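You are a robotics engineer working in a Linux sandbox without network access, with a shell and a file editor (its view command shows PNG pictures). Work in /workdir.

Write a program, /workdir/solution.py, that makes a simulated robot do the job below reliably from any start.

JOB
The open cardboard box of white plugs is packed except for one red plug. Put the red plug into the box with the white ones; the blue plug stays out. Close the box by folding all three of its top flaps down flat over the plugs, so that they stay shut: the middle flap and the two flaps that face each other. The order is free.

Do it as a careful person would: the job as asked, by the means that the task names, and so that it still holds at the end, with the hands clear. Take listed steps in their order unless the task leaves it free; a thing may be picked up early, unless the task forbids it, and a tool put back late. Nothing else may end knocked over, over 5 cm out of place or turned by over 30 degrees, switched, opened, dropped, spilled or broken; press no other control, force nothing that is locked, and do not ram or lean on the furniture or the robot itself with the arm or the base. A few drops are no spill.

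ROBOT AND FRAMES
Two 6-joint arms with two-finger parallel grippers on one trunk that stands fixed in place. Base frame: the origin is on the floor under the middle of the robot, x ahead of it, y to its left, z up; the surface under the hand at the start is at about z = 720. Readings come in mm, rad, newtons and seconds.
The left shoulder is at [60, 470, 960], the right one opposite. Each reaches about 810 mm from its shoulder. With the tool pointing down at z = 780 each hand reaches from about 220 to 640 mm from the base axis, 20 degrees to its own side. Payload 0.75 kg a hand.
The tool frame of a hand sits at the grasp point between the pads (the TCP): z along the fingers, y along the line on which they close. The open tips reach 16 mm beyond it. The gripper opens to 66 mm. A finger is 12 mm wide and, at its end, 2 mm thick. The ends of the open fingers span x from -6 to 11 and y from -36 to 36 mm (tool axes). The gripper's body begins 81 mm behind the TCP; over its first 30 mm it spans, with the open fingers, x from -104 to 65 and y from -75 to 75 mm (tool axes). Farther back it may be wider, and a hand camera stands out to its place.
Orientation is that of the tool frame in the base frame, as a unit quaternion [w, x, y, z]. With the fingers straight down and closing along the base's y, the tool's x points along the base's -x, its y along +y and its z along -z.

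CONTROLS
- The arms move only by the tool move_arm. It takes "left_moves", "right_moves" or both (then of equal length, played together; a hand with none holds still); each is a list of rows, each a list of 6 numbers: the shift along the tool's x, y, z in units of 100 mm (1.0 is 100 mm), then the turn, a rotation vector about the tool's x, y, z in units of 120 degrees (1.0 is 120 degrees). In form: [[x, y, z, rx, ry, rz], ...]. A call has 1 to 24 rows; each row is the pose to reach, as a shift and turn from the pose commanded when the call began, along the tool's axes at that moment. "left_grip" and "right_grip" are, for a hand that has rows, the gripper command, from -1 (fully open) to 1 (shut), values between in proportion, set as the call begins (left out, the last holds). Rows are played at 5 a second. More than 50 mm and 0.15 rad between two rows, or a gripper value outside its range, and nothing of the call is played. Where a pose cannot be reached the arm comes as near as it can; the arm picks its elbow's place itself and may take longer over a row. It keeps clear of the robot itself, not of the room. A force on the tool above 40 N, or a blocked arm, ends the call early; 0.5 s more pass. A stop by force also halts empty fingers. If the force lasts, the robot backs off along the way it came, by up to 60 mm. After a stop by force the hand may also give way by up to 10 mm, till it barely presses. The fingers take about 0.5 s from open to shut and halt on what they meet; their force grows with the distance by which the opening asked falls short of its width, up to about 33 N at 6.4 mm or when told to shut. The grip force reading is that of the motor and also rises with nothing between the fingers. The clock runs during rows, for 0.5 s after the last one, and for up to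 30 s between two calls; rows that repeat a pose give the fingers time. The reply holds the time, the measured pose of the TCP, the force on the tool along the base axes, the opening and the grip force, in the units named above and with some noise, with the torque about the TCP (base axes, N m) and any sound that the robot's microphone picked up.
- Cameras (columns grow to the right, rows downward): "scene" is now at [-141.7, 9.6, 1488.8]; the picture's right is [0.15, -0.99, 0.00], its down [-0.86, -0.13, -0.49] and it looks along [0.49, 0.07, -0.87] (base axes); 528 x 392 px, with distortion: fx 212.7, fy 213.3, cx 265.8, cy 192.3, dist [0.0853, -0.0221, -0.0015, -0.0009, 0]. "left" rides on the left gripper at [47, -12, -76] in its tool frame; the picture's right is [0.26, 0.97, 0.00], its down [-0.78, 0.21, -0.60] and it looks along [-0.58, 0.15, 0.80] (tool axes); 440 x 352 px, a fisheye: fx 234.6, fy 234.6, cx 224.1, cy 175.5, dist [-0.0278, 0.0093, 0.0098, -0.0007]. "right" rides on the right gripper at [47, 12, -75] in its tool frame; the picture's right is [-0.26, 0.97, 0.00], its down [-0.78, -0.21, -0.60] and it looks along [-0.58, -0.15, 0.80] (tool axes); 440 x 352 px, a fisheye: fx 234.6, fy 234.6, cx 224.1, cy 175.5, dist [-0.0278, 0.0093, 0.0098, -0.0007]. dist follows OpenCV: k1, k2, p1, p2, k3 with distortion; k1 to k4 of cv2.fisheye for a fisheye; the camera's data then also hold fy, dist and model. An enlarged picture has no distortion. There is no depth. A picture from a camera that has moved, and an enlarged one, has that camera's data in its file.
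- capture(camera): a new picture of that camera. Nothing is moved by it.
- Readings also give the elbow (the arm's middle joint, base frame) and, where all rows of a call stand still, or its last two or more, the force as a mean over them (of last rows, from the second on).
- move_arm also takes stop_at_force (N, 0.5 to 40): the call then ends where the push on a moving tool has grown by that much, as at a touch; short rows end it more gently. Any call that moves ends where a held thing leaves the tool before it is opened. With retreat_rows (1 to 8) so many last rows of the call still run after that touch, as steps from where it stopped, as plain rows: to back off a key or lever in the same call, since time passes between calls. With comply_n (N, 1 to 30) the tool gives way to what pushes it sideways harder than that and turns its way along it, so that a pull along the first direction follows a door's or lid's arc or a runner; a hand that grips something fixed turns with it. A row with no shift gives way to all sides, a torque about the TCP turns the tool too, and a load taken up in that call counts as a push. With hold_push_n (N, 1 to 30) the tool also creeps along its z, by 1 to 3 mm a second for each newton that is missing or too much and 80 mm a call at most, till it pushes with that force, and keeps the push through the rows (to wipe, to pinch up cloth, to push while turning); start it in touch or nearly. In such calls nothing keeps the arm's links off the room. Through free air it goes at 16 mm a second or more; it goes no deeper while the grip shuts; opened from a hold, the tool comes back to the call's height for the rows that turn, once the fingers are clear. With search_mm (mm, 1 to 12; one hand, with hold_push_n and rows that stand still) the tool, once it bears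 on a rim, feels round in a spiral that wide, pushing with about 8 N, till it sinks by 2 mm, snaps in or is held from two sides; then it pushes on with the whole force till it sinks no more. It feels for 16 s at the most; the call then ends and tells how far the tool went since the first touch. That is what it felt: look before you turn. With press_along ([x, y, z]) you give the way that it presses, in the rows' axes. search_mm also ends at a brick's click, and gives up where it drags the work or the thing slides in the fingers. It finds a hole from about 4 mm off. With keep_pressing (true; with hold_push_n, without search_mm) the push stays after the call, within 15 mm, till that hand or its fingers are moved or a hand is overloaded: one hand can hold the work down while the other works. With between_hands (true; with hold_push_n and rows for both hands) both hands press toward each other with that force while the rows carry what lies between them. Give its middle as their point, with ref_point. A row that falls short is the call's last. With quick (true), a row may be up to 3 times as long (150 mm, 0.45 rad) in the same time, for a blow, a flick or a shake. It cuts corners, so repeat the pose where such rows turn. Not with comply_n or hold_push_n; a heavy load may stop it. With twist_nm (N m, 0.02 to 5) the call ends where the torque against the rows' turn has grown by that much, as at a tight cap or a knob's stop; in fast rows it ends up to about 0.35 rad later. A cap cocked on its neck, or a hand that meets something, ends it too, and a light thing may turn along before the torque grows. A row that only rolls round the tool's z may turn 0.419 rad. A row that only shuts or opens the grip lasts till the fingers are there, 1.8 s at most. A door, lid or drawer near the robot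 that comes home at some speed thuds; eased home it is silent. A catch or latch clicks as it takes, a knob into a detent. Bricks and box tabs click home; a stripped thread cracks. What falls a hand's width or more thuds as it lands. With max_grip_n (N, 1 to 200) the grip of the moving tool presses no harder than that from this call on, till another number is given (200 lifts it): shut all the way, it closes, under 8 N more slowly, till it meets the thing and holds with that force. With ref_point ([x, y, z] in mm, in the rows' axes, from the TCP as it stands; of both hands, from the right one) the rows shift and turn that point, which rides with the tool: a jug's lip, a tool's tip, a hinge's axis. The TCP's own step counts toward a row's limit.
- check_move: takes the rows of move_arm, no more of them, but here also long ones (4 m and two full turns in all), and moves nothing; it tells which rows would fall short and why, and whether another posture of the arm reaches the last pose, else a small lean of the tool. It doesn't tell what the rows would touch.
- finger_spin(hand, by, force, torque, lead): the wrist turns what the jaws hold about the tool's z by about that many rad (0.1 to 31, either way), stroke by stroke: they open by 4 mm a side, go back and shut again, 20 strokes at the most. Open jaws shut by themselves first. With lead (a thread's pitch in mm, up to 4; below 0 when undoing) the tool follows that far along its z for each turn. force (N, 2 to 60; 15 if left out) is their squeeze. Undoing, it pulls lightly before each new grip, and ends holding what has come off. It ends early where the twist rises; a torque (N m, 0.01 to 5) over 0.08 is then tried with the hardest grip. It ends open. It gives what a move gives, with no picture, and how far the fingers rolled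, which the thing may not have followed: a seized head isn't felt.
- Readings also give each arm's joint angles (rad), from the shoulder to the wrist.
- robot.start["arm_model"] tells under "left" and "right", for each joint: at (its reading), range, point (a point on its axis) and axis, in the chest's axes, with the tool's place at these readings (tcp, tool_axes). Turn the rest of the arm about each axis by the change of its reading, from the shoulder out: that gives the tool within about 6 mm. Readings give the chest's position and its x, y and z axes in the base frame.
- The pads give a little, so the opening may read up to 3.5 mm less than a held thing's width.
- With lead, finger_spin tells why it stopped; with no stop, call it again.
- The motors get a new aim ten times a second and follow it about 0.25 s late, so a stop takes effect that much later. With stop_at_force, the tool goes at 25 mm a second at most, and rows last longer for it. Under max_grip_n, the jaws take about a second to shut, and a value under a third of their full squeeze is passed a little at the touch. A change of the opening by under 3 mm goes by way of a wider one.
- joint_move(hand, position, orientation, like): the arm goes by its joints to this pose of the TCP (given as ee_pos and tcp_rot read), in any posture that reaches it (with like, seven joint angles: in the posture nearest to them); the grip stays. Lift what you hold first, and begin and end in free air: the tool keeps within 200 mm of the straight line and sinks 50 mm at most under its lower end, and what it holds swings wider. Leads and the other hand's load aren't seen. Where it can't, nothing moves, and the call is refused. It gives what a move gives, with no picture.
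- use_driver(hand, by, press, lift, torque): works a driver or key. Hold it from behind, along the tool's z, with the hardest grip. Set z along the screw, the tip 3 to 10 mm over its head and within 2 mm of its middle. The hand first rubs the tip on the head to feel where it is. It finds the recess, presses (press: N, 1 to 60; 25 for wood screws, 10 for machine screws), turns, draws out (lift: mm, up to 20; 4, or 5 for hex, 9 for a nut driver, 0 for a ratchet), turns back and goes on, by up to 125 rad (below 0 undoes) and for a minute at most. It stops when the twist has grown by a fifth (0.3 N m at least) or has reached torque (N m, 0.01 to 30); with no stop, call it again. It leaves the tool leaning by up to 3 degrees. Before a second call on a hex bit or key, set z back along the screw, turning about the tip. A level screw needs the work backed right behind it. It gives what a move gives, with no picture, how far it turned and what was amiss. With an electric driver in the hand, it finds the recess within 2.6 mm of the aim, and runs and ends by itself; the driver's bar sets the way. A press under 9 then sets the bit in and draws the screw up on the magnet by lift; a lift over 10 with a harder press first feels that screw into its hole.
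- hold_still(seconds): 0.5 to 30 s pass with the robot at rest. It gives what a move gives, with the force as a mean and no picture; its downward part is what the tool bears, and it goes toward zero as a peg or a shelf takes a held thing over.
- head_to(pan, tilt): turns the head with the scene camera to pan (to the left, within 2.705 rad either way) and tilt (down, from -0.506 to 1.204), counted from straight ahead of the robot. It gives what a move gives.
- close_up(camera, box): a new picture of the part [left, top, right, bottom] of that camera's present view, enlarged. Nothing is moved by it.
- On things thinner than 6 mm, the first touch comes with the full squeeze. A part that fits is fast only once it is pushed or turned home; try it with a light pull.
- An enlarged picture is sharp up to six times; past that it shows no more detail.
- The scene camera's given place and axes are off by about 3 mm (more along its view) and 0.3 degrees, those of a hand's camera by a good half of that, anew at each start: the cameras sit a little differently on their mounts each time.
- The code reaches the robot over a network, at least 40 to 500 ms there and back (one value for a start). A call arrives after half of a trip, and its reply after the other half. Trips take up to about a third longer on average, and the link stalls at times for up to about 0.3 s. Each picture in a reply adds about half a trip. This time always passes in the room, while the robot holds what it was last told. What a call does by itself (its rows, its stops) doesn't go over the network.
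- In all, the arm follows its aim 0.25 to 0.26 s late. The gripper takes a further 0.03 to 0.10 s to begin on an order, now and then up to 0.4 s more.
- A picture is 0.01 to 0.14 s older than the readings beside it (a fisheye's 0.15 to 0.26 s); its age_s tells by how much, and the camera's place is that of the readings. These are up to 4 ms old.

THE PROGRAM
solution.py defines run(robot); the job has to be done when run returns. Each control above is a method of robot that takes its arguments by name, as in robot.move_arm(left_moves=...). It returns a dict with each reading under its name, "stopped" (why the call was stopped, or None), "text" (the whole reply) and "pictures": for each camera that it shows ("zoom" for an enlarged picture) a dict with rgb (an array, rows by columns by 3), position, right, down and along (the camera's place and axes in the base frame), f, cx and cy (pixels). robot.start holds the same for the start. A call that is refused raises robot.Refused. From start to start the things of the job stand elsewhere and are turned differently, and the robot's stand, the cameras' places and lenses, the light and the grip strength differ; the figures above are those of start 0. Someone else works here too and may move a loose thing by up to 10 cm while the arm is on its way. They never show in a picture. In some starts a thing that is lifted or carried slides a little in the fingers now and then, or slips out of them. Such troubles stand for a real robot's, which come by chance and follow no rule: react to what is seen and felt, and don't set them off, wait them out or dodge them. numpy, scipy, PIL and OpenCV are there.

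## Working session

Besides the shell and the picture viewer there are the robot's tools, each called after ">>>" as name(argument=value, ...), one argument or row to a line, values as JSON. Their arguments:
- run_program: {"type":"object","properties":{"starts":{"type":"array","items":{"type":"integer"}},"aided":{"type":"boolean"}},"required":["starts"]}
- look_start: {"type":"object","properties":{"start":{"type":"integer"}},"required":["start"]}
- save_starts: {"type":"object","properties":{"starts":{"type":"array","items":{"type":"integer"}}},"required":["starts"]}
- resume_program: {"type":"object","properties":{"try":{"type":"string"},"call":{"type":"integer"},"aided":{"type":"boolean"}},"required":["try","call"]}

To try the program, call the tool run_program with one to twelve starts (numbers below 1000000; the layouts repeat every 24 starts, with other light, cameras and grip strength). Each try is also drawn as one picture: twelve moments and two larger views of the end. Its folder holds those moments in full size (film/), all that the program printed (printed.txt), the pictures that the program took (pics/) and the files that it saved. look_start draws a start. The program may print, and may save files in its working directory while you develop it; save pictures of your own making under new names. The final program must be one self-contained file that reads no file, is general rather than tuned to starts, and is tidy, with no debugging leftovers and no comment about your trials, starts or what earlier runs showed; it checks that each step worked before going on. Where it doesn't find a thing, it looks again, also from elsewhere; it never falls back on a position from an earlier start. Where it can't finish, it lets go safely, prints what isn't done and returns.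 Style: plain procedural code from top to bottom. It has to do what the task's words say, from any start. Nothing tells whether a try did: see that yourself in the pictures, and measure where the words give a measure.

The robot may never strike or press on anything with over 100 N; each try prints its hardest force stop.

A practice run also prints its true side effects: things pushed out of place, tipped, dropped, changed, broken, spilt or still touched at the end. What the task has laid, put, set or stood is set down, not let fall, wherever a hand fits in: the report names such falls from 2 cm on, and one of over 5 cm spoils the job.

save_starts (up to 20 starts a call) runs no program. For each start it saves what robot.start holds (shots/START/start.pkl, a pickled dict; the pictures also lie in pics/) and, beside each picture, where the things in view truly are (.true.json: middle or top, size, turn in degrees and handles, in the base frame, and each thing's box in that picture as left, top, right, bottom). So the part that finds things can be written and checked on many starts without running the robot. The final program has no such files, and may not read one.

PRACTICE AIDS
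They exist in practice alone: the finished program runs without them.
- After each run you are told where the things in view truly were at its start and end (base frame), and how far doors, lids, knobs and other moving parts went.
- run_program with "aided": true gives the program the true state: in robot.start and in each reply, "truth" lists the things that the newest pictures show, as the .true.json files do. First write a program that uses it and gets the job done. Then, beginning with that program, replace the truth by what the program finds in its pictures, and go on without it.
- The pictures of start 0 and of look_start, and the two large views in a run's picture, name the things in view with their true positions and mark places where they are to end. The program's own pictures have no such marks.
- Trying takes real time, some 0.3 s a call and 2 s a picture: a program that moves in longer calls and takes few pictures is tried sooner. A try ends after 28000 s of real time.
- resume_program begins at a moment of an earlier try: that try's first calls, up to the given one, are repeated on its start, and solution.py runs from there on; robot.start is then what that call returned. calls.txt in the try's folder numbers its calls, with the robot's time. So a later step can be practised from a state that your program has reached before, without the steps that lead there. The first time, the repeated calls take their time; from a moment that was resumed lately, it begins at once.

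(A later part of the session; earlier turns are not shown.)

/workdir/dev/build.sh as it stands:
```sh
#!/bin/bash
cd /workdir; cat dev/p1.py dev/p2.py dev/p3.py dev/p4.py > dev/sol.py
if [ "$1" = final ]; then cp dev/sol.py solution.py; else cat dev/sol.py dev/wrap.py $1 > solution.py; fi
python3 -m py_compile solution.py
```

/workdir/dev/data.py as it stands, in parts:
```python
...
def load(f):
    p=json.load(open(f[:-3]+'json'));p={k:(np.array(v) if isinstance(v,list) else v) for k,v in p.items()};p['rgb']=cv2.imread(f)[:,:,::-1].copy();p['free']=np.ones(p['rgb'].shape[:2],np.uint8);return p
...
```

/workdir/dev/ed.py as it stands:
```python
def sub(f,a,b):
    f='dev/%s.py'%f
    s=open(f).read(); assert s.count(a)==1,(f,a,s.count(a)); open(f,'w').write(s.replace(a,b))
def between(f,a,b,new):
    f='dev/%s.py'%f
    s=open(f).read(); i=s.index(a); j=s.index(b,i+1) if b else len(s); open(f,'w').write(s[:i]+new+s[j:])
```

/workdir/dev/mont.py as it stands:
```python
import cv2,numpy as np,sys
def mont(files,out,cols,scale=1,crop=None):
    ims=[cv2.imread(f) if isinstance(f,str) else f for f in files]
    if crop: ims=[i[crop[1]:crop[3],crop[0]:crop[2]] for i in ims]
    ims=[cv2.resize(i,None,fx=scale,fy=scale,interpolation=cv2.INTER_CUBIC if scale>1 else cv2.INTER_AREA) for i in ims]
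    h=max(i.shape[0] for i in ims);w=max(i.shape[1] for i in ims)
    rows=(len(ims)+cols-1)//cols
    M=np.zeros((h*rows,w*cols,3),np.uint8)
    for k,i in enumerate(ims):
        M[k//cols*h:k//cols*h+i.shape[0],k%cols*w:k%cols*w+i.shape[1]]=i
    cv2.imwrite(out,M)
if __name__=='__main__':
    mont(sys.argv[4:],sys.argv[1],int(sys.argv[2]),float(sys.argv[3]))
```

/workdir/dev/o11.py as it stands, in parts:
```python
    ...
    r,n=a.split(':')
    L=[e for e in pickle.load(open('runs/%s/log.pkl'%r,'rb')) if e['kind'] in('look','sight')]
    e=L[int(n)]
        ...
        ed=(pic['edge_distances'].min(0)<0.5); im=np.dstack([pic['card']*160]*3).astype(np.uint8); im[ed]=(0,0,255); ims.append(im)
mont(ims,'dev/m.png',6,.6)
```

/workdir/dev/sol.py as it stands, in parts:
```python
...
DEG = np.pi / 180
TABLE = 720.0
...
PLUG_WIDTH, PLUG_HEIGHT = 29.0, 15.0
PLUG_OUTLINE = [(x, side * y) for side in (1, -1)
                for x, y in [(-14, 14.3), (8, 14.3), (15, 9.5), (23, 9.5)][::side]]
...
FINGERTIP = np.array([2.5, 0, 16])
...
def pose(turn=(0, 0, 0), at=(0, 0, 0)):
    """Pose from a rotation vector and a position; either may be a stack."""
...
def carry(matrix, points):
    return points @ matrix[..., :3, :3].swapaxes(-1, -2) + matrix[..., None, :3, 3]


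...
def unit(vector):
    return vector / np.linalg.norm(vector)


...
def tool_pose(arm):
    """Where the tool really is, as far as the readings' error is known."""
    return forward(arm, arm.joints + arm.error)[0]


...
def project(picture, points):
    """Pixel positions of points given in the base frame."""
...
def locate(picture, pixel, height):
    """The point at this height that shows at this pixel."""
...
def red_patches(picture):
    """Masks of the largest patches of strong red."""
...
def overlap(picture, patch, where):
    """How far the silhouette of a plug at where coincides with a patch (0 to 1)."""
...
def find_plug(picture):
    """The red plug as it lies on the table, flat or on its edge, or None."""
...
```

>>> run_program(
  starts=[20002,2026,20007,20004,20003,20005],
  aided=true,
)

```text
start 20002: the program ran to its end; ended at 272 s after 143 calls; force stops 0; side effects: none; picture: runs/016_start20002/film.png
truly, at the start (base frame, mm): red plug middle [460.0, -130.0, 727.0], turned -90.0 degrees; cardboard box middle [334.0, 54.0, 759.0], turned -91.0 degrees; back box flap middle [418.0, 52.0, 824.0], turned to 100.0 degrees (shut 0.0, open 100.0); left box flap middle [334.0, 162.0, 790.0], turned to 204.3 degrees (shut 0.0, open 204.0); right box flap middle [329.0, -52.0, 787.0], turned to 212.3 degrees (shut 0.0, open 212.0); white plug middle [296.0, -16.0, 766.0], turned 107.0 degrees; white plug middle [309.0, 9.0, 756.0], turned 21.0 degrees; white plug middle [275.0, 12.0, 756.0], turned -162.0 degrees; white plug middle [333.0, 19.0, 748.0], turned 102.0 degrees; white plug middle [353.0, -13.0, 731.0], turned -91.0 degrees; white plug middle [306.0, 2.0, 731.0], turned 3.0 degrees; white plug middle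 [357.0, 52.0, 746.0], turned 161.0 degrees; white plug middle [272.0, 4.0, 731.0], turned -179.0 degrees; white plug middle [298.0, 55.0, 750.0], turned -7.0 degrees; white plug middle [273.0, 41.0, 746.0], turned 0.0 degrees; blue plug middle [380.0, -200.0, 727.0], turned -90.0 degrees
truly, at the end (base frame, mm): red plug middle [352.0, 56.0, 762.0], turned -64.0 degrees; cardboard box middle [337.0, 51.0, 759.0], turned -94.0 degrees; back box flap middle [388.0, 48.0, 797.0], turned to -0.0 degrees (shut 0.0, open 100.0); left box flap middle [339.0, 114.0, 799.0], turned to -0.0 degrees (shut 0.0, open 204.0); right box flap middle [331.0, -12.0, 799.0], turned to -0.0 degrees (shut 0.0, open 212.0); white plug middle [325.0, 102.0, 760.0], turned 98.0 degrees; white plug middle [278.0, 84.0, 761.0], turned 167.0 degrees; white plug middle [301.0, 110.0, 746.0], turned 132.0 degrees; blue plug middle [380.0, -200.0, 727.0], turned -90.0 degrees; white plug middle [375.0, 104.0, 746.0], turned -174.0 degrees; white plug middle [327.0, 102.0, 731.0], turned -9.0 degrees; white plug middle [336.0, 81.0, 744.0], turned 177.0 degrees; white plug middle [289.0, 107.0, 731.0], turned -178.0 degrees; white plug middle [301.0, 54.0, 750.0], turned -9.0 degrees; white plug middle [363.0, 103.0, 731.0], turned 171.0 degrees; white plug middle [275.0, 41.0, 746.0], turned -3.0 degrees
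truly, parts that move: back box flap turns from 0 (shut) to 100 (open) degrees: 100 at the start, -0 to 100 on the way, -0 at the end; left box flap turns from 0 (shut) to 204 (open) degrees: 204.3 at the start, -0 to 204.5 on the way, -0 at the end; right box flap turns from 0 (shut) to 212 (open) degrees: 212.3 at the start, -0 to 212.6 on the way, -0 at the end; pliers handle turns from 0 (shut) to 36 (open) degrees: 0 at the start, 0 to 0 on the way, 0 at the end
Done: the red plug is in the box and all three flaps lie flat.

start 2026: the program ran to its end; ended at 294 s after 159 calls; force stops 0; side effects: none; picture: runs/016_start2026/film.png
truly, at the start (base frame, mm): red plug middle [460.0, -130.0, 727.0], turned -90.0 degrees; cardboard box middle [334.0, 54.0, 759.0], turned -92.0 degrees; back box flap middle [418.0, 52.0, 824.0], turned to 100.0 degrees (shut 0.0, open 100.0); left box flap middle [334.0, 162.0, 790.0], turned to 204.3 degrees (shut 0.0, open 204.0); right box flap middle [329.0, -52.0, 787.0], turned to 212.3 degrees (shut 0.0, open 212.0); white plug middle [296.0, -16.0, 766.0], turned 107.0 degrees; white plug middle [275.0, 12.0, 756.0], turned -162.0 degrees; white plug middle [309.0, 9.0, 756.0], turned 21.0 degrees; white plug middle [333.0, 19.0, 748.0], turned 102.0 degrees; white plug middle [273.0, 85.0, 761.0], turned 170.0 degrees; white plug middle [273.0, 41.0, 746.0], turned 0.0 degrees; white plug middle [298.0, 55.0, 750.0], turned -7.0 degrees; white plug middle [272.0, 4.0, 731.0], turned -180.0 degrees; white plug middle [319.0, 104.0, 760.0], turned 99.0 degrees; white plug middle [306.0, 2.0, 731.0], turned 3.0 degrees; white plug middle [357.0, 52.0, 746.0], turned 161.0 degrees
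truly, at the end (base frame, mm): red plug middle [355.0, 53.0, 762.0], turned -59.0 degrees; cardboard box middle [335.0, 54.0, 759.0], turned -92.0 degrees; back box flap middle [386.0, 52.0, 797.0], turned to -0.0 degrees (shut 0.0, open 100.0); left box flap middle [334.0, 117.0, 799.0], turned to -0.0 degrees (shut 0.0, open 204.0); right box flap middle [331.0, -9.0, 799.0], turned to -0.0 degrees (shut 0.0, open 212.0); steel pliers middle [452.0, 482.0, 809.0], turned -90.0 degrees; pliers handle middle [447.0, 494.0, 810.0], turned to 0.0 degrees (shut 0.0, open 36.0); blue plug middle [380.0, -200.0, 727.0], turned -90.0 degrees; white plug middle [321.0, 104.0, 760.0], turned 100.0 degrees; insulating tape roll middle [514.0, 521.0, 814.0], turned -70.0 degrees; white plug middle [296.0, 112.0, 746.0], turned 134.0 degrees; glass cup middle [566.0, 489.0, 839.0], turned -90.0 degrees; white plug middle [371.0, 108.0, 746.0], turned -172.0 degrees; white plug middle [274.0, 85.0, 761.0], turned 169.0 degrees; white plug middle [323.0, 105.0, 731.0], turned -7.0 degrees; plug cover middle [533.0, 320.0, 731.0], turned 48.0 degrees
truly, parts that move: back box flap turns from 0 (shut) to 100 (open) degrees: 100 at the start, -0 to 100 on the way, -0 at the end; left box flap turns from 0 (shut) to 204 (open) degrees: 204.3 at the start, -0 to 204.5 on the way, -0 at the end; right box flap turns from 0 (shut) to 212 (open) degrees: 212.3 at the start, -0 to 227.1 on the way, -0 at the end; pliers handle turns from 0 (shut) to 36 (open) degrees: 0 at the start, 0 to 0 on the way, 0 at the end
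Done: the red plug is in the box and all three flaps lie flat.

start 20007: the program ran to its end; ended at 210 s after 121 calls; force stops 0; side effects: none; picture: runs/016_start20007/film.png
truly, at the start (base frame, mm): red plug middle [460.0, -230.0, 727.0], turned -90.0 degrees; cardboard box middle [330.0, -13.0, 759.0], turned -70.0 degrees; back box flap middle [409.0, 16.0, 824.0], turned to 100.0 degrees (shut 0.0, open 100.0); left box flap middle [291.0, 87.0, 790.0], turned to 204.3 degrees (shut 0.0, open 204.0); right box flap middle [364.0, -113.0, 787.0], turned to 212.3 degrees (shut 0.0, open 212.0); white plug middle [298.0, 28.0, 760.0], turned 120.0 degrees; white plug middle [344.0, 50.0, 746.0], turned -150.0 degrees; white plug middle [317.0, 13.0, 744.0], turned -160.0 degrees; white plug middle [366.0, 54.0, 731.0], turned 22.0 degrees; white plug middle [262.0, -7.0, 761.0], turned -168.0 degrees; white plug middle [333.0, 45.0, 731.0], turned -165.0 degrees; white plug middle [273.0, 26.0, 746.0], turned 156.0 degrees; white plug middle [352.0, -6.0, 746.0], turned -177.0 degrees; white plug middle [300.0, 29.0, 731.0], turned 14.0 degrees; white plug middle [296.0, -25.0, 750.0], turned 15.0 degrees; white plug middle [381.0, 10.0, 731.0], turned -156.0 degrees
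truly, at the end (base frame, mm): red plug middle [303.0, -26.0, 766.0], turned -66.0 degrees; cardboard box middle [331.0, -15.0, 759.0], turned -70.0 degrees; back box flap middle [379.0, 2.0, 797.0], turned to -0.0 degrees (shut 0.0, open 100.0); left box flap middle [308.0, 43.0, 799.0], turned to -0.0 degrees (shut 0.0, open 204.0); right box flap middle [350.0, -75.0, 799.0], turned to -0.0 degrees (shut 0.0, open 212.0); pliers handle middle [447.0, 394.0, 810.0], turned to 0.0 degrees (shut 0.0, open 36.0); steel pliers middle [452.0, 382.0, 809.0], turned -90.0 degrees; blue plug middle [380.0, -300.0, 727.0], turned -90.0 degrees; insulating tape roll middle [514.0, 421.0, 814.0], turned -70.0 degrees; black screwdriver middle [466.0, 470.0, 814.0], turned 95.0 degrees; glass cup middle [566.0, 389.0, 839.0], turned -90.0 degrees; white plug middle [322.0, -94.0, 765.0], turned 126.0 degrees; extension cord middle [332.0, 282.0, 673.0]; white plug middle [291.0, -75.0, 756.0], turned -141.0 degrees; white plug middle [324.0, -66.0, 755.0], turned 38.0 degrees; white plug middle [292.0, -85.0, 731.0], turned -158.0 degrees
truly, parts that move: back box flap turns from 0 (shut) to 100 (open) degrees: 100 at the start, -0 to 100 on the way, -0 at the end; left box flap turns from 0 (shut) to 204 (open) degrees: 204.3 at the start, -0 to 204.5 on the way, -0 at the end; right box flap turns from 0 (shut) to 212 (open) degrees: 212.3 at the start, -0 to 212.6 on the way, -0 at the end; pliers handle turns from 0 (shut) to 36 (open) degrees: 0 at the start, 0 to 0 on the way, 0 at the end
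Done: the red plug is in the box and all three flaps lie flat.

start 20004: the program ran to its end; ended at 403 s after 204 calls; force stops 0; side effects: none; picture: runs/016_start20004/film.png
truly, at the start (base frame, mm): red plug middle [510.0, -180.0, 727.0], turned -90.0 degrees; cardboard box middle [387.0, 66.0, 759.0], turned -76.0 degrees; back box flap middle [468.0, 86.0, 824.0], turned to 100.0 degrees (shut 0.0, open 100.0); left box flap middle [359.0, 170.0, 790.0], turned to 204.3 degrees (shut 0.0, open 204.0); right box flap middle [410.0, -38.0, 787.0], turned to 212.3 degrees (shut 0.0, open 212.0); white plug middle [369.0, -12.0, 766.0], turned 122.0 degrees; white plug middle [341.0, 10.0, 756.0], turned -146.0 degrees; white plug middle [375.0, 16.0, 756.0], turned 36.0 degrees; white plug middle [360.0, 111.0, 760.0], turned 114.0 degrees; white plug middle [341.0, 1.0, 731.0], turned -164.0 degrees; white plug middle [407.0, 128.0, 746.0], turned -157.0 degrees; white plug middle [395.0, 32.0, 748.0], turned 118.0 degrees; white plug middle [332.0, 37.0, 746.0], turned 15.0 degrees; white plug middle [374.0, 8.0, 731.0], turned 19.0 degrees; white plug middle [320.0, 80.0, 761.0], turned -174.0 degrees; white plug middle [334.0, 111.0, 746.0], turned 149.0 degrees
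truly, at the end (base frame, mm): red plug middle [393.0, 74.0, 763.0], turned -45.0 degrees; cardboard box middle [386.0, 65.0, 759.0], turned -76.0 degrees; back box flap middle [436.0, 78.0, 797.0], turned to -0.0 degrees (shut 0.0, open 100.0); left box flap middle [361.0, 156.0, 777.0], turned to 250.0 degrees (shut 0.0, open 204.0); right box flap middle [410.0, -38.0, 787.0], turned to 212.6 degrees (shut 0.0, open 212.0); pliers handle middle [497.0, 444.0, 810.0], turned to 0.0 degrees (shut 0.0, open 36.0); steel pliers middle [502.0, 432.0, 809.0], turned -90.0 degrees; blue plug middle [430.0, -250.0, 727.0], turned -90.0 degrees; white plug middle [359.0, 110.0, 760.0], turned 116.0 degrees; insulating tape roll middle [564.0, 471.0, 814.0], turned -70.0 degrees; white plug middle [407.0, 127.0, 746.0], turned -157.0 degrees; white plug middle [333.0, 111.0, 746.0], turned 150.0 degrees; black screwdriver middle [516.0, 520.0, 814.0], turned 95.0 degrees; white plug middle [361.0, 111.0, 731.0], turned 9.0 degrees; white plug middle [319.0, 79.0, 761.0], turned -175.0 degrees; glass cup middle [616.0, 439.0, 839.0], turned -90.0 degrees
truly, parts that move: back box flap turns from 0 (shut) to 100 (open) degrees: 100 at the start, -0 to 100 on the way, -0 at the end; left box flap turns from 0 (shut) to 204 (open) degrees: 204.3 at the start, 204.3 to 250 on the way, 250 at the end; right box flap turns from 0 (shut) to 212 (open) degrees: 212.3 at the start, 212.3 to 212.6 on the way, 212.6 at the end; pliers handle turns from 0 (shut) to 36 (open) degrees: 0 at the start, 0 to 0 on the way, 0 at the end
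Not done: these flaps are not flat: left, right

start 20003: the program ran to its end; ended at 260 s after 129 calls; force stops 0; side effects: none; picture: runs/016_start20003/film.png
truly, at the start (base frame, mm): red plug middle [410.0, -180.0, 727.0], turned -90.0 degrees; cardboard box middle [280.0, 75.0, 759.0], turned -92.0 degrees; back box flap middle [364.0, 72.0, 824.0], turned to 100.0 degrees (shut 0.0, open 100.0); left box flap middle [281.0, 183.0, 790.0], turned to 204.3 degrees (shut 0.0, open 204.0); right box flap middle [274.0, -31.0, 787.0], turned to 212.3 degrees (shut 0.0, open 212.0); steel pliers middle [402.0, 432.0, 809.0], turned -90.0 degrees; glass cup middle [516.0, 439.0, 839.0], turned -90.0 degrees; pliers handle middle [397.0, 444.0, 810.0], turned to 0.0 degrees (shut 0.0, open 36.0); insulating tape roll middle [464.0, 471.0, 814.0], turned -70.0 degrees; white plug middle [241.0, 5.0, 766.0], turned 106.0 degrees; white plug middle [298.0, 8.0, 731.0], turned -92.0 degrees; black screwdriver middle [416.0, 520.0, 814.0], turned 95.0 degrees; white plug middle [255.0, 30.0, 756.0], turned 20.0 degrees; blue plug middle [330.0, -250.0, 727.0], turned -90.0 degrees; white plug middle [279.0, 40.0, 748.0], turned 102.0 degrees; white plug middle [220.0, 34.0, 756.0], turned -162.0 degrees
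truly, at the end (base frame, mm): red plug middle [284.0, 68.0, 762.0], turned -47.0 degrees; cardboard box middle [281.0, 74.0, 759.0], turned -92.0 degrees; back box flap middle [332.0, 71.0, 797.0], turned to -0.0 degrees (shut 0.0, open 100.0); left box flap middle [281.0, 136.0, 800.0], turned to 2.2 degrees (shut 0.0, open 204.0); right box flap middle [276.0, 11.0, 799.0], turned to -0.0 degrees (shut 0.0, open 212.0); steel pliers middle [402.0, 432.0, 809.0], turned -90.0 degrees; pliers handle middle [397.0, 444.0, 810.0], turned to 0.0 degrees (shut 0.0, open 36.0); insulating tape roll middle [464.0, 471.0, 814.0], turned -70.0 degrees; glass cup middle [516.0, 439.0, 839.0], turned -90.0 degrees; blue plug middle [330.0, -250.0, 727.0], turned -90.0 degrees; black screwdriver middle [416.0, 520.0, 814.0], turned 95.0 degrees; white plug middle [267.0, 124.0, 760.0], turned 99.0 degrees; stripped cord end middle [470.0, 283.0, 727.0], turned 48.0 degrees; white plug middle [318.0, 127.0, 746.0], turned -173.0 degrees; plug cover middle [483.0, 270.0, 731.0], turned 48.0 degrees; white plug middle [243.0, 132.0, 746.0], turned 133.0 degrees
truly, parts that move: back box flap turns from 0 (shut) to 100 (open) degrees: 100 at the start, -0 to 100 on the way, -0 at the end; left box flap turns from 0 (shut) to 204 (open) degrees: 204.3 at the start, 2.2 to 204.6 on the way, 2.2 at the end; right box flap turns from 0 (shut) to 212 (open) degrees: 212.3 at the start, -0 to 212.6 on the way, -0 at the end; pliers handle turns from 0 (shut) to 36 (open) degrees: 0 at the start, 0 to 0 on the way, 0 at the end
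Done: the red plug is in the box and all three flaps lie flat.

start 20005: the program ran to its end; ended at 234 s after 128 calls; force stops 0; side effects: none; picture: runs/016_start20005/film.png
truly, at the start (base frame, mm): red plug middle [460.0, -130.0, 727.0], turned -90.0 degrees; cardboard box middle [342.0, 73.0, 759.0], turned -103.0 degrees; back box flap middle [424.0, 54.0, 824.0], turned to 100.0 degrees (shut 0.0, open 100.0); left box flap middle [364.0, 178.0, 790.0], turned to 204.3 degrees (shut 0.0, open 204.0); right box flap middle [315.0, -30.0, 787.0], turned to 212.3 degrees (shut 0.0, open 212.0); white plug middle [290.0, 12.0, 766.0], turned 95.0 degrees; white plug middle [338.0, 125.0, 760.0], turned 87.0 degrees; blue plug middle [380.0, -200.0, 727.0], turned -90.0 degrees; white plug middle [288.0, 116.0, 761.0], turned 159.0 degrees; white plug middle [309.0, 34.0, 756.0], turned 9.0 degrees; white plug middle [347.0, 3.0, 731.0], turned -103.0 degrees; white plug middle [334.0, 39.0, 748.0], turned 91.0 degrees; white plug middle [275.0, 44.0, 756.0], turned -174.0 degrees; white plug middle [316.0, 137.0, 746.0], turned 122.0 degrees; white plug middle [307.0, 81.0, 750.0], turned -19.0 degrees; white plug middle [345.0, 102.0, 744.0], turned 167.0 degrees
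truly, at the end (base frame, mm): red plug middle [356.0, 78.0, 762.0], turned -62.0 degrees; cardboard box middle [343.0, 73.0, 759.0], turned -103.0 degrees; back box flap middle [393.0, 62.0, 797.0], turned to -0.0 degrees (shut 0.0, open 100.0); left box flap middle [355.0, 135.0, 799.0], turned to -0.0 degrees (shut 0.0, open 204.0); right box flap middle [326.0, 13.0, 799.0], turned to -0.0 degrees (shut 0.0, open 212.0); steel pliers middle [452.0, 482.0, 809.0], turned -90.0 degrees; pliers handle middle [447.0, 494.0, 810.0], turned to 0.0 degrees (shut 0.0, open 36.0); white plug middle [339.0, 126.0, 760.0], turned 87.0 degrees; blue plug middle [380.0, -200.0, 727.0], turned -90.0 degrees; white plug middle [317.0, 138.0, 746.0], turned 122.0 degrees; white plug middle [290.0, 116.0, 761.0], turned 158.0 degrees; insulating tape roll middle [514.0, 521.0, 814.0], turned -70.0 degrees; white plug middle [305.0, 137.0, 731.0], turned 173.0 degrees; white plug middle [341.0, 126.0, 731.0], turned -19.0 degrees; glass cup middle [566.0, 489.0, 839.0], turned -90.0 degrees; white plug middle [389.0, 119.0, 746.0], turned 176.0 degrees
truly, parts that move: back box flap turns from 0 (shut) to 100 (open) degrees: 100 at the start, -0 to 100 on the way, -0 at the end; left box flap turns from 0 (shut) to 204 (open) degrees: 204.3 at the start, -0 to 204.5 on the way, -0 at the end; right box flap turns from 0 (shut) to 212 (open) degrees: 212.3 at the start, -0 to 212.5 on the way, -0 at the end; pliers handle turns from 0 (shut) to 36 (open) degrees: 0 at the start, 0 to 0 on the way, 0 at the end
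Done: the red plug is in the box and all three flaps lie flat.
```

```bash
cd /workdir && for s in 20002 2026 20007 20004 20003 20005; do echo == $s; grep "INJECT\|SIGHT\|LOOK" runs/016_start$s/trace.txt | python3 -c "
import sys,re
o=[]
for l in sys.stdin:
    n=l.split()[0][1:]
    if 'INJECT' in l: o.append('\n  <'+l.split('INJECT')[1].strip()+'>' if 'mm' in l else '<'+l.split('INJECT')[1].strip()+'>')
    elif 'LOOK' in l: o.append('L'+re.search(r'LOOK (.)',l)[1]+re.findall(r'\[[^\]]*\]',l.split('TRUE')[0])[-1].replace('.','').replace('  ',' '))
    else:
        m=re.search(r'SIGHT (.)\S* (.)\S* \[(.*?)\].*tip moved \[(.*?)\]',l)
        o.append('%s%s%d/%.0f'%(m[1],'' if m[2]=='T' else '!',max(map(float,m[3].split())),sum(float(x)**2 for x in m[4].split())**.5))
print(' '.join(o))"; done; grep -h -B3 -A1 "grip 0" runs/016_start*/trace.txt | cut -c1-130 | grep -v "^--" | head -18
```

```text
== 20002
LT[102 204 212] 
  <box before survey 64 mm at 242> r63/64 
  <plug 92 mm at 187> LT[102 205 212] r67/5 
  <box while carrying 94 mm at 43> LT[102 204 212] r62/11 LT[102 204 212] 
  <box for fold 0 67 mm at 308> <before survey> r61/66 r51/16 r52/7 LT[ 0 204 212] 
  <box for fold 1 76 mm at 87> <before survey> l53/60 l42/17 l36/13 LT[ 0  0 218] 
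  <box for fold 2 64 mm at 92> <before survey> r48/32 r39/25 r57/13 LT[ 0 0 48] r67/5 r74/5 r77/2 LT[0 0 0]
== 2026
LT[102 204 212] 
  <box before survey 30 mm at 152> r51/16 
  <plug 27 mm at 293> LT[102 204 212] r51/21 LT[102 204 212] r65/6 
  <box while carrying 30 mm at 340> r51/21 LT[102 204 212] 
  <box for fold 0 45 mm at 221> <before survey> l37/45 l50/14 l!14/0 LT[ 0 204 212] 
  <box for fold 1 97 mm at 270> <before survey> l!23/0 LT[ 0 211 212] l60/11 l57/1 l58/2 LT[ 0  0 212] 
  <box for fold 2 76 mm at 109> <before survey> r47/48 r50/26 r45/19 LT[ 0  0 229] r65/6 r61/1 r62/3 LT[0 0 0]
== 20007
LT[102 205 212] 
  <box before survey 27 mm at 138> r55/28 
  <plug 28 mm at 9> 
  <box while carrying 50 mm at 212> r40/19 LT[102 205 212] 
  <box for fold 0 93 mm at 317> <after survey> l66/7 l!11/0 LT[102 205 212] l64/9 l55/7 l!10/0 LT[ 0 205 212] 
  <box for fold 1 44 mm at 350> <before survey> l64/43 l58/15 l55/14 LT[ 0  0 212] 
  <box for fold 2 35 mm at 195> <after survey> r57/8 r54/15 r52/5 LT[0 0 0]
== 20004
LT[102 204 213] 
  <box before survey 36 mm at 181> r64/44 
  <plug 88 mm at 305> LT[102 204 212] r54/16 
  <box while carrying 43 mm at 61> r36/27 LT[102 204 212] r70/9 r70/2 LT[102 204 212] 
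  <box for fold 0 31 mm at 338> <before survey> l55/19 l49/10 l48/5 LT[ 0 204 213] 
  <box for fold 1 56 mm at 119> <before survey> l63/55 l52/10 l!32/0 LT[ 0 104 212] l55/5 l53/4 l51/3 LT[ 0 103 212] l51/5 l49/7 l63/2 LT[ 0 105 212] l66/6 l51/3 l63/1 LT[ 0 105 212] l54/5 l47/4 l67/3 LT[ 0 105 212]
== 20003
LT[102 203 213] 
  <box before survey 57 mm at 269> r52/50 
  <plug 81 mm at 68> LT[102 203 213] r58/11 
  <box while carrying 93 mm at 135> r!19/0 LT[102 203 213] r69/4 LT[102 203 213] 
  <box for fold 0 42 mm at 154> <after survey> l65/6 l!30/0 LT[ 99 203 213] l60/5 l57/15 l53/4 LT[ 0 203 214] 
  <box for fold 1 40 mm at 326> <after survey> l69/5 l37/11 l!34/0 LT[ 0  1 214] 
  <box for fold 2 95 mm at 43> <before survey> r36/51 r!25/0 LT[ 0  2 214] r68/13 r69/4 r59/2 LT[0 2 0]
== 20005
LT[102 203 214] 
  <box before survey 35 mm at 240> r59/30 
  <plug 45 mm at 195> 
  <box while carrying 96 mm at 349> r!15/0 LT[102 203 214] r36/24 LT[102 203 214] 
  <box for fold 0 56 mm at 225> <before survey> r62/48 r!33/0 LT[101 203 214] l48/6 l55/11 l52/3 LT[ 0 203 214] 
  <box for fold 1 81 mm at 198> <after survey> l49/8 l!13/0 LT[ 0 203 214] l51/6 l54/2 l62/2 LT[ 0  0 214] 
  <box for fold 2 89 mm at 44> <after survey> r69/11 r!22/0 LT[ 0  0 214] r66/10 r64/5 r67/3 LT[0 0 0]
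[43 t75]       step z 736.4 lag 8.1 [ 459.9 -121.2] F [-7.4, -7.5, 7.1]  [460.0, -130.0, 727.0] y-90.0 t90
[44 t76]       step z 737.3 lag -8.6 [ 459.4 -121.5] F [10.2, 9.0, -7.8]  [460.0, -130.0, 727.0] y-90.0 t90
[44 t76]    move right True to [ 459.9 -121.2  738.4] miss [-0.5 -0.3 -1.1] [-0.1  0.2 -0. ] F [10.2, 9.0, -7.8] gap 56.0 
[45 t78]    grip 0 gap 27.2 squeeze 20.0  [460.0, -129.0, 728.0] y-88.0 t90
[46 t80]    move right True to [ 458.3 -122.8  915. ] miss [-2.7 -0.9 -1.6] [0.5 0.2 0.1] F [-1.5, -0.3, -8.7] gap 27.2 
[31 t55]       step z 743.3 lag 8.7 [ 420.5 -175.6] F [-2.9, -3.1, 7.9]  [410.0, -180.0, 727.0] y-90.0 t90
[32 t56]       step z 745.4 lag -9.3 [ 419.6 -176.2] F [4.0, 3.3, -10.7]  [410.0, -180.0, 727.0] y-90.0 t90
[32 t56]    move right True to [ 420.5 -175.6  745.3] miss [-0.9 -0.6  0.1] [-0.2  0.3 -0. ] F [4.0, 3.3, -10.7] gap 56.0 
[33 t58]    grip 0 gap 26.8 squeeze 26.7  [409.0, -180.0, 729.0] y-90.0 t90
[34 t60]    move right True to [ 418.2 -178.7  915. ] miss [-2.9 -0.  -2.9] [ 0.2 -0.1  0. ] F [0.1, 0.2, -10.7] gap 26.8 
[31 t60]       step z 737.7 lag 8.0 [ 511.3 -168.5] F [-6.0, -3.8, 6.9]  [510.0, -180.0, 727.0] y-90.0 t90
[32 t61]       step z 738.7 lag -8.8 [ 510.4 -169.3] F [10.6, 7.3, -9.7]  [510.0, -180.0, 727.0] y-90.0 t90
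[32 t61]    move right True to [ 511.3 -168.5  739.7] miss [-1.  -0.7 -1.1] [-0.3  0.4  0.1] F [10.6, 7.3, -9.7] gap 56.0 
[33 t63]    grip 0 gap 27.0 squeeze 32.8  [510.0, -178.0, 728.0] y-91.0 t90
[34 t66]    move right True to [ 509.2 -169.8  915. ] miss [-1.9 -0.7  0.1] [ 0.2  0.  -0. ] F [-1.2, -0.7, -8.5] gap 27.0 
[66 t127]       step z 736.9 lag 8.1 [ 503.1 -191.8] F [-11.1, -9.2, 9.1]  [503.0, -199.0, 727.0] y-93.0 t90
[67 t128]       step z 737.1 lag -10.3 [ 501.5 -191.5] F [10.2, 6.1, -10.1]  [503.0, -199.0, 727.0] y-93.0 t90
[67 t128]    move right True to [ 503.1 -191.8  738.9] miss [-1.6  0.3 -1.9] [ 0.1  0.5 -0.1] F [10.2, 6.1, -10.1] gap 55.7 
```

```bash
cd /workdir && grep -v "step z" runs/016_start20004/trace.txt | sed -n 6,42p | sed 's/TRUE box.* red/red/; s/ miss .* F / F /' | cut -c1-170; echo; grep -v "step z" runs/016_start2026/trace.txt | sed -n 6,36p | sed 's/TRUE box.* red/red/; s/ miss .* F / F /' | cut -c1-170
```

```text
[7 t6] INJECT box before survey 36 mm at 181
[8 t16]    move right True to [299.6 -22.4 915. ] F [-6.1, -12.6, 2.4] gap 66.1 
[9 t16] SIGHT right True [64. 64. 64. 64.] err [ 5.5 -2.4  4.2 -3.7 -2.4  1.9] tip moved [-43.7   1.9  -5.5] total [-43.7   1.9  -5.5]
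[9 t16] INJECT plug 88 mm at 305
[10 t20]    grip 56 gap 56.0 squeeze 0.1  [510.0, -180.0, 727.0] y-90.0 t90
[11 t24]    move right True to [ 553.7 -247.5  849.6] F [2.5, 2.8, 5.6] gap 56.0 
[12 t24] PLUG none  [510.0, -180.0, 727.0] y-90.0 t90
[13 t26]    move right True to [ 554.9 -244.7  915. ] F [-0.7, 0.3, -9.5] gap 56.0 
[14 t29]    move right True to [ 330. -315. 1040.] F [13.8, 5.3, 3.0] gap 56.0 
[15 t31]    grip 66 gap 66.1 squeeze 0.0  [510.0, -180.0, 727.0] y-90.0 t90
[16 t31] LOOK True match 0.74 [378.2  68.3] 14.3 [102. 204. 212.] red [510.0, -180.0, 727.0] y-90.0 t90
[16 t31] INBOX False
[17 t31] PLUG [ 506.9 -175.7  727.5] -1 h 15.0 match 0.83  [510.0, -180.0, 727.0] y-90.0 t90
[18 t38]    move right True to [326.1 -59.7 915. ] F [3.1, 0.8, 5.6] gap 66.1 
[19 t38] SIGHT right True [54. 54. 54. 54.] err [ 2.2  0.6 -0.6 -4.3 -0.1 -0.2] tip moved [-12.9   5.6  -7. ] total [-12.9   5.6  -7. ]
[20 t42]    grip 56 gap 56.0 squeeze 0.1  [510.0, -180.0, 727.0] y-90.0 t90
[21 t45]    move right True to [ 502.4 -175.6  849.6] F [2.1, 2.5, 6.4] gap 56.0 
[22 t45] PLUG [ 514.6 -169.4  727.5] -1 h 15.0 match 0.89  [510.0, -180.0, 727.0] y-90.0 t90
[23 t48]    move right True to [ 511.5 -169.3  784.9] F [-13.0, -8.3, 4.9] gap 56.0 
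[24 t48] PLUG [ 512.3 -169.8  727.5] 0 h 15.0 match 0.86  [510.0, -180.0, 727.0] y-90.0 t90
[25 t51]    move right True to [ 509.2 -169.8  749.9] F [-7.8, -5.0, 4.8] gap 56.0 red [510.0, -180.0, 727.0] y-90.0 t90
[32 t61]    move right True to [ 511.3 -168.5  739.7] F [10.6, 7.3, -9.7] gap 56.0 
[33 t63]    grip 0 gap 27.0 squeeze 32.8  [510.0, -178.0, 728.0] y-91.0 t90
[34 t66]    move right True to [ 509.2 -169.8  915. ] F [-1.2, -0.7, -8.5] gap 27.0 
[34 t66] INJECT box while carrying 43 mm at 61
[35 t69]    move right True to [353.1  29.1 915. ] F [-9.6, -14.8, 0.1] gap 26.7 
[36 t69] SIGHT right True [36. 36. 36. 36.] err [ 3.6 -0.2 -1.7 -4.  -2.5  0. ] tip moved [-7.  19.2 18.4] total [-13.6  26.   16.3]
[36 t69]    move right False to [410.5 112.  827.9] F [-9.6, -14.8, 0.1] gap 26.7 
[37 t76]    move right True to [ 509.2 -169.8  799.9] F [3.5, 1.4, 5.3] gap 26.7 
[38 t78]    move right True to [ 509.2 -169.8  761.9] F [3.4, 1.9, 5.4] gap 26.7 red [498.0, -203.0, 737.0] y-92.0 t95
[45 t88]    grip 37 gap 36.8 squeeze 0.0  [503.0, -199.0, 727.0] y-93.0 t90
[46 t90]    move right True to [ 512.4 -166.2  794.4] F [7.0, 4.7, -8.5] gap 36.8 red [503.0, -199.0, 727.0] y-93.0 t90
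[47 t93]    move right True to [ 510.5 -166.4  915. ] F [-0.2, -0.1, -9.2] gap 36.8 
[48 t95]    move right True to [ 330. -315. 1040.] F [12.3, 8.2, 2.8] gap 36.8 
[49 t97]    grip 66 gap 65.8 squeeze 0.1  [503.0, -199.0, 727.0] y-93.0 t90
[50 t97] LOOK True match 0.74 [378.1  68.3] 14.3 [102. 204. 212.] red [503.0, -199.0, 727.0] y-93.0 t90
[50 t97] INBOX False

[7 t6] INJECT box before survey 30 mm at 152
[8 t15]    move right True to [265.9 -23.9 915. ] F [2.8, 1.8, 6.6] gap 66.0 
[9 t15] SIGHT right True [46. 46. 51. 51.] err [ 1.   1.1  0.4  4.1 -0.4  1.2] tip moved [-12.3   6.6  -7.4] total [-12.3   6.6  -7.4]
[9 t15] INJECT plug 27 mm at 293
[10 t19]    grip 56 gap 55.9 squeeze 0.0  [460.0, -130.0, 727.0] y-90.0 t90
[11 t22]    move right True to [ 476.  -158.2  850.1] F [2.6, 3.7, 7.1] gap 55.9 
[12 t23]    move right True to [ 476.  -158.2  850.1] F [1.7, 1.7, 2.5] gap 55.9 
[13 t23] PLUG none  [460.0, -130.0, 727.0] y-90.0 t90
[14 t25]    move right True to [ 477.  -157.3  915. ] F [-1.3, -1.4, -8.9] gap 55.9 
[15 t28]    move right True to [ 330. -315. 1040.] F [12.7, 8.2, 3.6] gap 55.9 
[16 t29]    grip 66 gap 66.0 squeeze 0.0  [460.0, -130.0, 727.0] y-90.0 t90
[17 t29] LOOK True match 0.76 [334.9  51.7] -1.6 [102. 204. 212.] red [460.0, -130.0, 727.0] y-90.0 t90
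[17 t29] INBOX False
[18 t29] PLUG [ 467.1 -133.   727.5] -3 h 15.0 match 0.82  [460.0, -130.0, 727.0] y-90.0 t90
[19 t36]    move right True to [282.8 -76.3 915. ] F [4.1, 1.1, 7.0] gap 66.0 
[20 t36] SIGHT right True [50. 50. 51. 51.] err [-1.2  3.3 -1.5  2.8 -0.6  1. ] tip moved [ 14.6   2.4 -14.3] total [ 14.6   2.4 -14.3]
[21 t39]    grip 56 gap 55.9 squeeze 0.1  [460.0, -130.0, 727.0] y-90.0 t90
[22 t43]    move right True to [ 464.  -132.8  849.9] F [3.2, 3.2, 6.8] gap 55.9 
[23 t43] PLUG [ 456.5 -124.1  727.5] 0 h 15.0 match 0.74  [460.0, -130.0, 727.0] y-90.0 t90
[24 t45]    move right True to [ 456.2 -124.1  785.2] F [-12.0, -11.3, 2.6] gap 55.9 
[25 t45] PLUG [ 451.9 -123.7  734.5] 12 h 29.0 match 0.67  [460.0, -130.0, 727.0] y-90.0 t90
[26 t49]    move right True to [ 457.1 -122.6  849.3] F [5.2, 4.1, 5.8] gap 55.9 
[27 t49] PLUG [ 459.1 -121.5  727.5] 1 h 15.0 match 0.79  [460.0, -130.0, 727.0] y-90.0 t90
[28 t53]    move right True to [ 458.8 -121.5  850.2] F [4.7, 2.6, 6.7] gap 55.9 
[29 t53] PLUG [ 457.1 -122.5  727.5] 0 h 15.0 match 0.76  [460.0, -130.0, 727.0] y-90.0 t90
[30 t55]    move right True to [ 456.7 -122.5  785.2] F [0.8, 2.2, 5.3] gap 55.9 
[31 t55] PLUG [ 451.8 -124.4  734.5] 12 h 29.0 match 0.67  [460.0, -130.0, 727.0] y-90.0 t90
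[32 t59]    move right True to [ 456.9 -123.3  849.3] F [4.4, 4.5, 6.0] gap 55.9 
[33 t59] PLUG [ 458.6 -121.6  727.5] 6 h 15.0 match 0.78  [460.0, -130.0, 727.0] y-90.0 t90
[34 t62]    move right True to [ 455.5 -122.8  915. ] F [-1.6, -2.0, -9.0] gap 55.9 
[35 t64]    move right True to [ 330. -315. 1040.] F [11.3, 7.9, 7.3] gap 55.9 
```

```bash
cd /workdir && cat > dev/o12.py <<'E'
import sys,pickle
sys.path.insert(0,'dev')
from sol import *
from mont import mont
ims=[]
for a in sys.argv[1:]:
    r,n=a.split(':')
    e=[e for e in pickle.load(open('runs/%s/log.pkl'%r,'rb')) if e['kind']=='plug' and e['n']==int(n)][0]
    pic=e['pic'];im=pic['rgb'][:,:,::-1].copy();p=find_plug(pic)
    for m in red_patches(pic): cv2.drawContours(im,cv2.findContours(m.astype(np.uint8),0,1)[0],-1,(0,255,0),1)
    if p:
        for z in(-.5,.5): cv2.polylines(im,[np.rint(project(pic,carry(p.pose@pose((p.height>20)*90*DEG*X),np.array([(x,y,z*15) for x,y in PLUG_OUTLINE])))).astype(np.int32)],True,(255,255,0),1)
    cv2.putText(im,'%s %s'%(n,'%.2f z%.0f'%(p.match,p.pose[2,3]) if p else None),(5,20),0,.6,(0,255,255),2);ims.append(im)
mont(ims,'dev/m.png',3)
E
python3 dev/o12.py 016_start2026:13 016_start2026:23 016_start2026:25 016_start20004:12 016_start20004:24 013_start6007:$(grep PLUG runs/013_start6007/trace.txt | tail -1 | sed 's/\[\([0-9]*\) .*/\1/')
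```

```text
(no output)
```

View /workdir/dev/m.png

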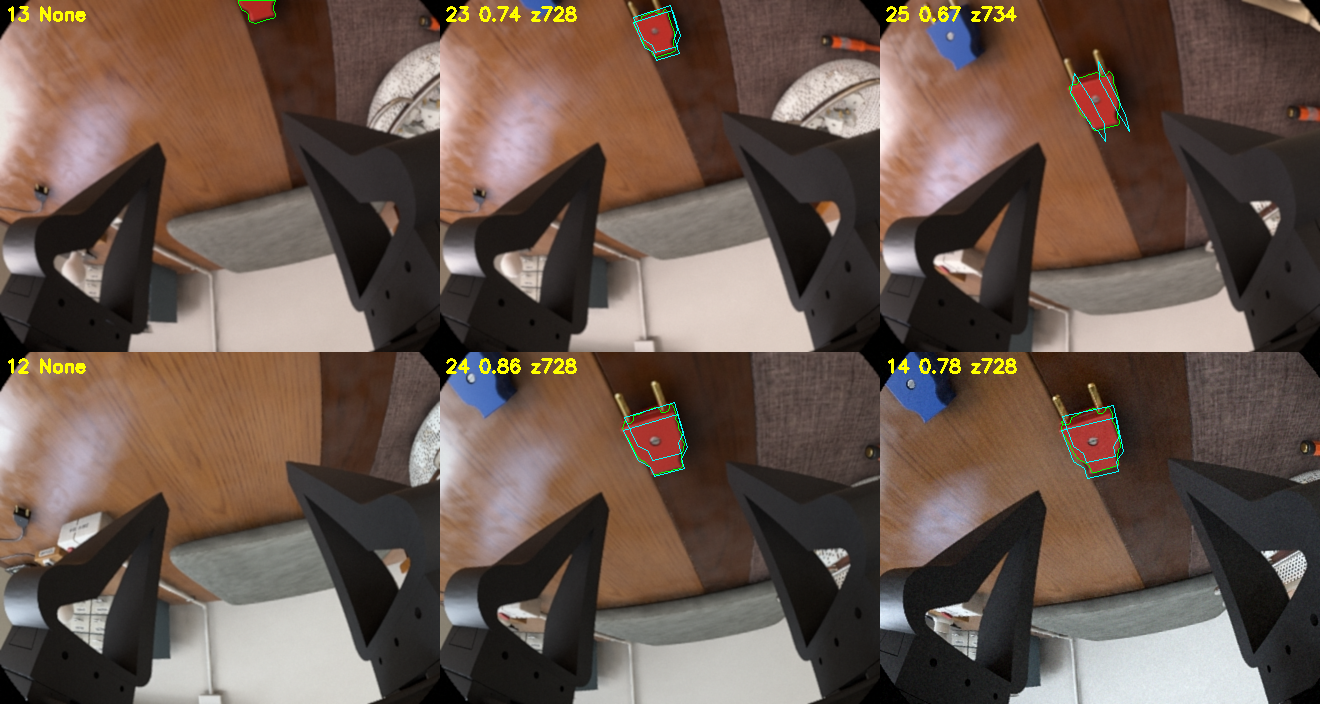

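```bash
cd /workdir && python3 - <<'E'
import sys; sys.path.insert(0,'dev')
from ed import *
between('p3','def find_plug','def plug_in_box','''def find_plug(picture):
    """The red plug as it lies on the table, flat or on its edge, or None.

    The camera's height is unsure by some millimetres, so the plug's apparent size has a say in its distance.
    """
    best = None
    for mask, roll in product(red_patches(picture), (0, 90 * DEG)):
        patch = np.nonzero(mask)
        height, width = (PLUG_WIDTH, PLUG_HEIGHT) if roll else (PLUG_HEIGHT, PLUG_WIDTH)
        middle = locate(picture, np.mean(patch, axis=1)[::-1], TABLE + height / 2)
        ray = unit(picture['position'] - middle)

        def placing(state):
            x, y, turn, nearer = state
            return pose(turn * Z, middle + x * X + y * Y + nearer * ray) @ pose(at=-3 * X)

        def match(state):
            return overlap(picture, patch, placing(state) @ pose(roll * X)) - 0.03 * (state[3] / 15) ** 2

        state = max(np.outer(np.arange(0, 360, 15) * DEG, (0, 0, 1, 0)), key=match)
        for size in (2, 2, 2, 2, 1, 1, 1, 1, 0.5, 0.5, 0.5, 0.5):
            state = max(state + size * np.vstack([np.zeros(4), np.eye(4), -np.eye(4)]) * (1, 1, 0.05, 4), key=match)
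        if match(state) > (best.match if best else 0.6):
            best = SimpleNamespace(pose=placing(state), height=height, width=width, match=match(state))
    return best


''')
E
dev/build.sh; cat > dev/b7.py <<'E'
import sys,pickle,glob,time
sys.path.insert(0,'dev')
from sol import *
import sol_014
np.set_printoptions(precision=0,suppress=True,linewidth=250)
D=[]
for r in sorted(glob.glob('runs/01[3456]_*')):
    L=pickle.load(open(r+'/log.pkl','rb'));P=[];
    for e in L:
        if e['kind']=='plug': P.append(e)
        if e['kind']=='play' and e['before'].gap>50 and e['arm'].gap<35:
            z=min(carry(tool_pose(x['arm']),FINGERTIP[None])[0,2] for x in L if x['kind']=='play' and e['n']-4<x['n']<e['n'])-720
            o=[find_plug(p['pic']) for p in P[-3:]];q=[sol_014.find_plug(p['pic']) for p in P[-3:]]
            D.append((z,o[-1].pose[2,3]-727.5,o[-2].pose[2,3]-727.5))
            if len(sys.argv)>1: print(r[5:],'%.0f'%z,' | '.join('%.2f>%.2f h%d %s'%(b.match,a.match,a.height,(a.pose-b.pose)[:3,3]) for a,b in zip(o,q)))
D=np.array(D);print(len(D),'touch height',D[:,0].mean().round(1),D[:,0].std().round(1),'minus hover fit',(D[:,0]-D[:,1]).mean().round(1),(D[:,0]-D[:,1]).std().round(1),'minus high fit',(D[:,0]-D[:,2]).mean().round(1),(D[:,0]-D[:,2]).std().round(1));print(D.T[:2])
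for e in pickle.load(open('runs/016_start2026/log.pkl','rb')):
    if e['kind']=='plug' and e['n'] in (13,23,25,31): t=time.time();p=find_plug(e['pic']);print(e['n'],p and (p.pose[:3,3],p.height,round(p.match,2)),round(time.time()-t,2))
E
OMP_NUM_THREADS=1 python3 dev/b7.py
```

```text
36 touch height 3.2 4.4 minus hover fit 6.9 2.6 minus high fit 6.5 3.3
[[  8.  12.   3.  -1.   0.   9.   5.  -4.   4.   5.  -4.   4.   8.   5.   6.   7.   1.  -3.   7.  -2.   5.   5.   4.   4.   6.  -2.  -0.  -2.  12.  -0.   7.   2.   1.   8.  -5.   0.]
 [  0.   3.  -3.  -5.  -7.   3.  -3. -10.  -2.   0. -11.   0.  -3.  -3.   0.  -2.  -6.  -5.  -2.  -4.  -3.  -3. -10.  -3.  -2.  -5.  -5.  -9.   0.  -7.   0.  -7.  -6.  -2.  -9.  -3.]]
13 None 0.04
23 (array([ 463., -127.,  709.]), 15.0, np.float64(0.84)) 0.04
25 (array([ 465., -128.,  706.]), 15.0, np.float64(0.8)) 0.04
31 (array([ 466., -128.,  704.]), 15.0, np.float64(0.81)) 0.04
```

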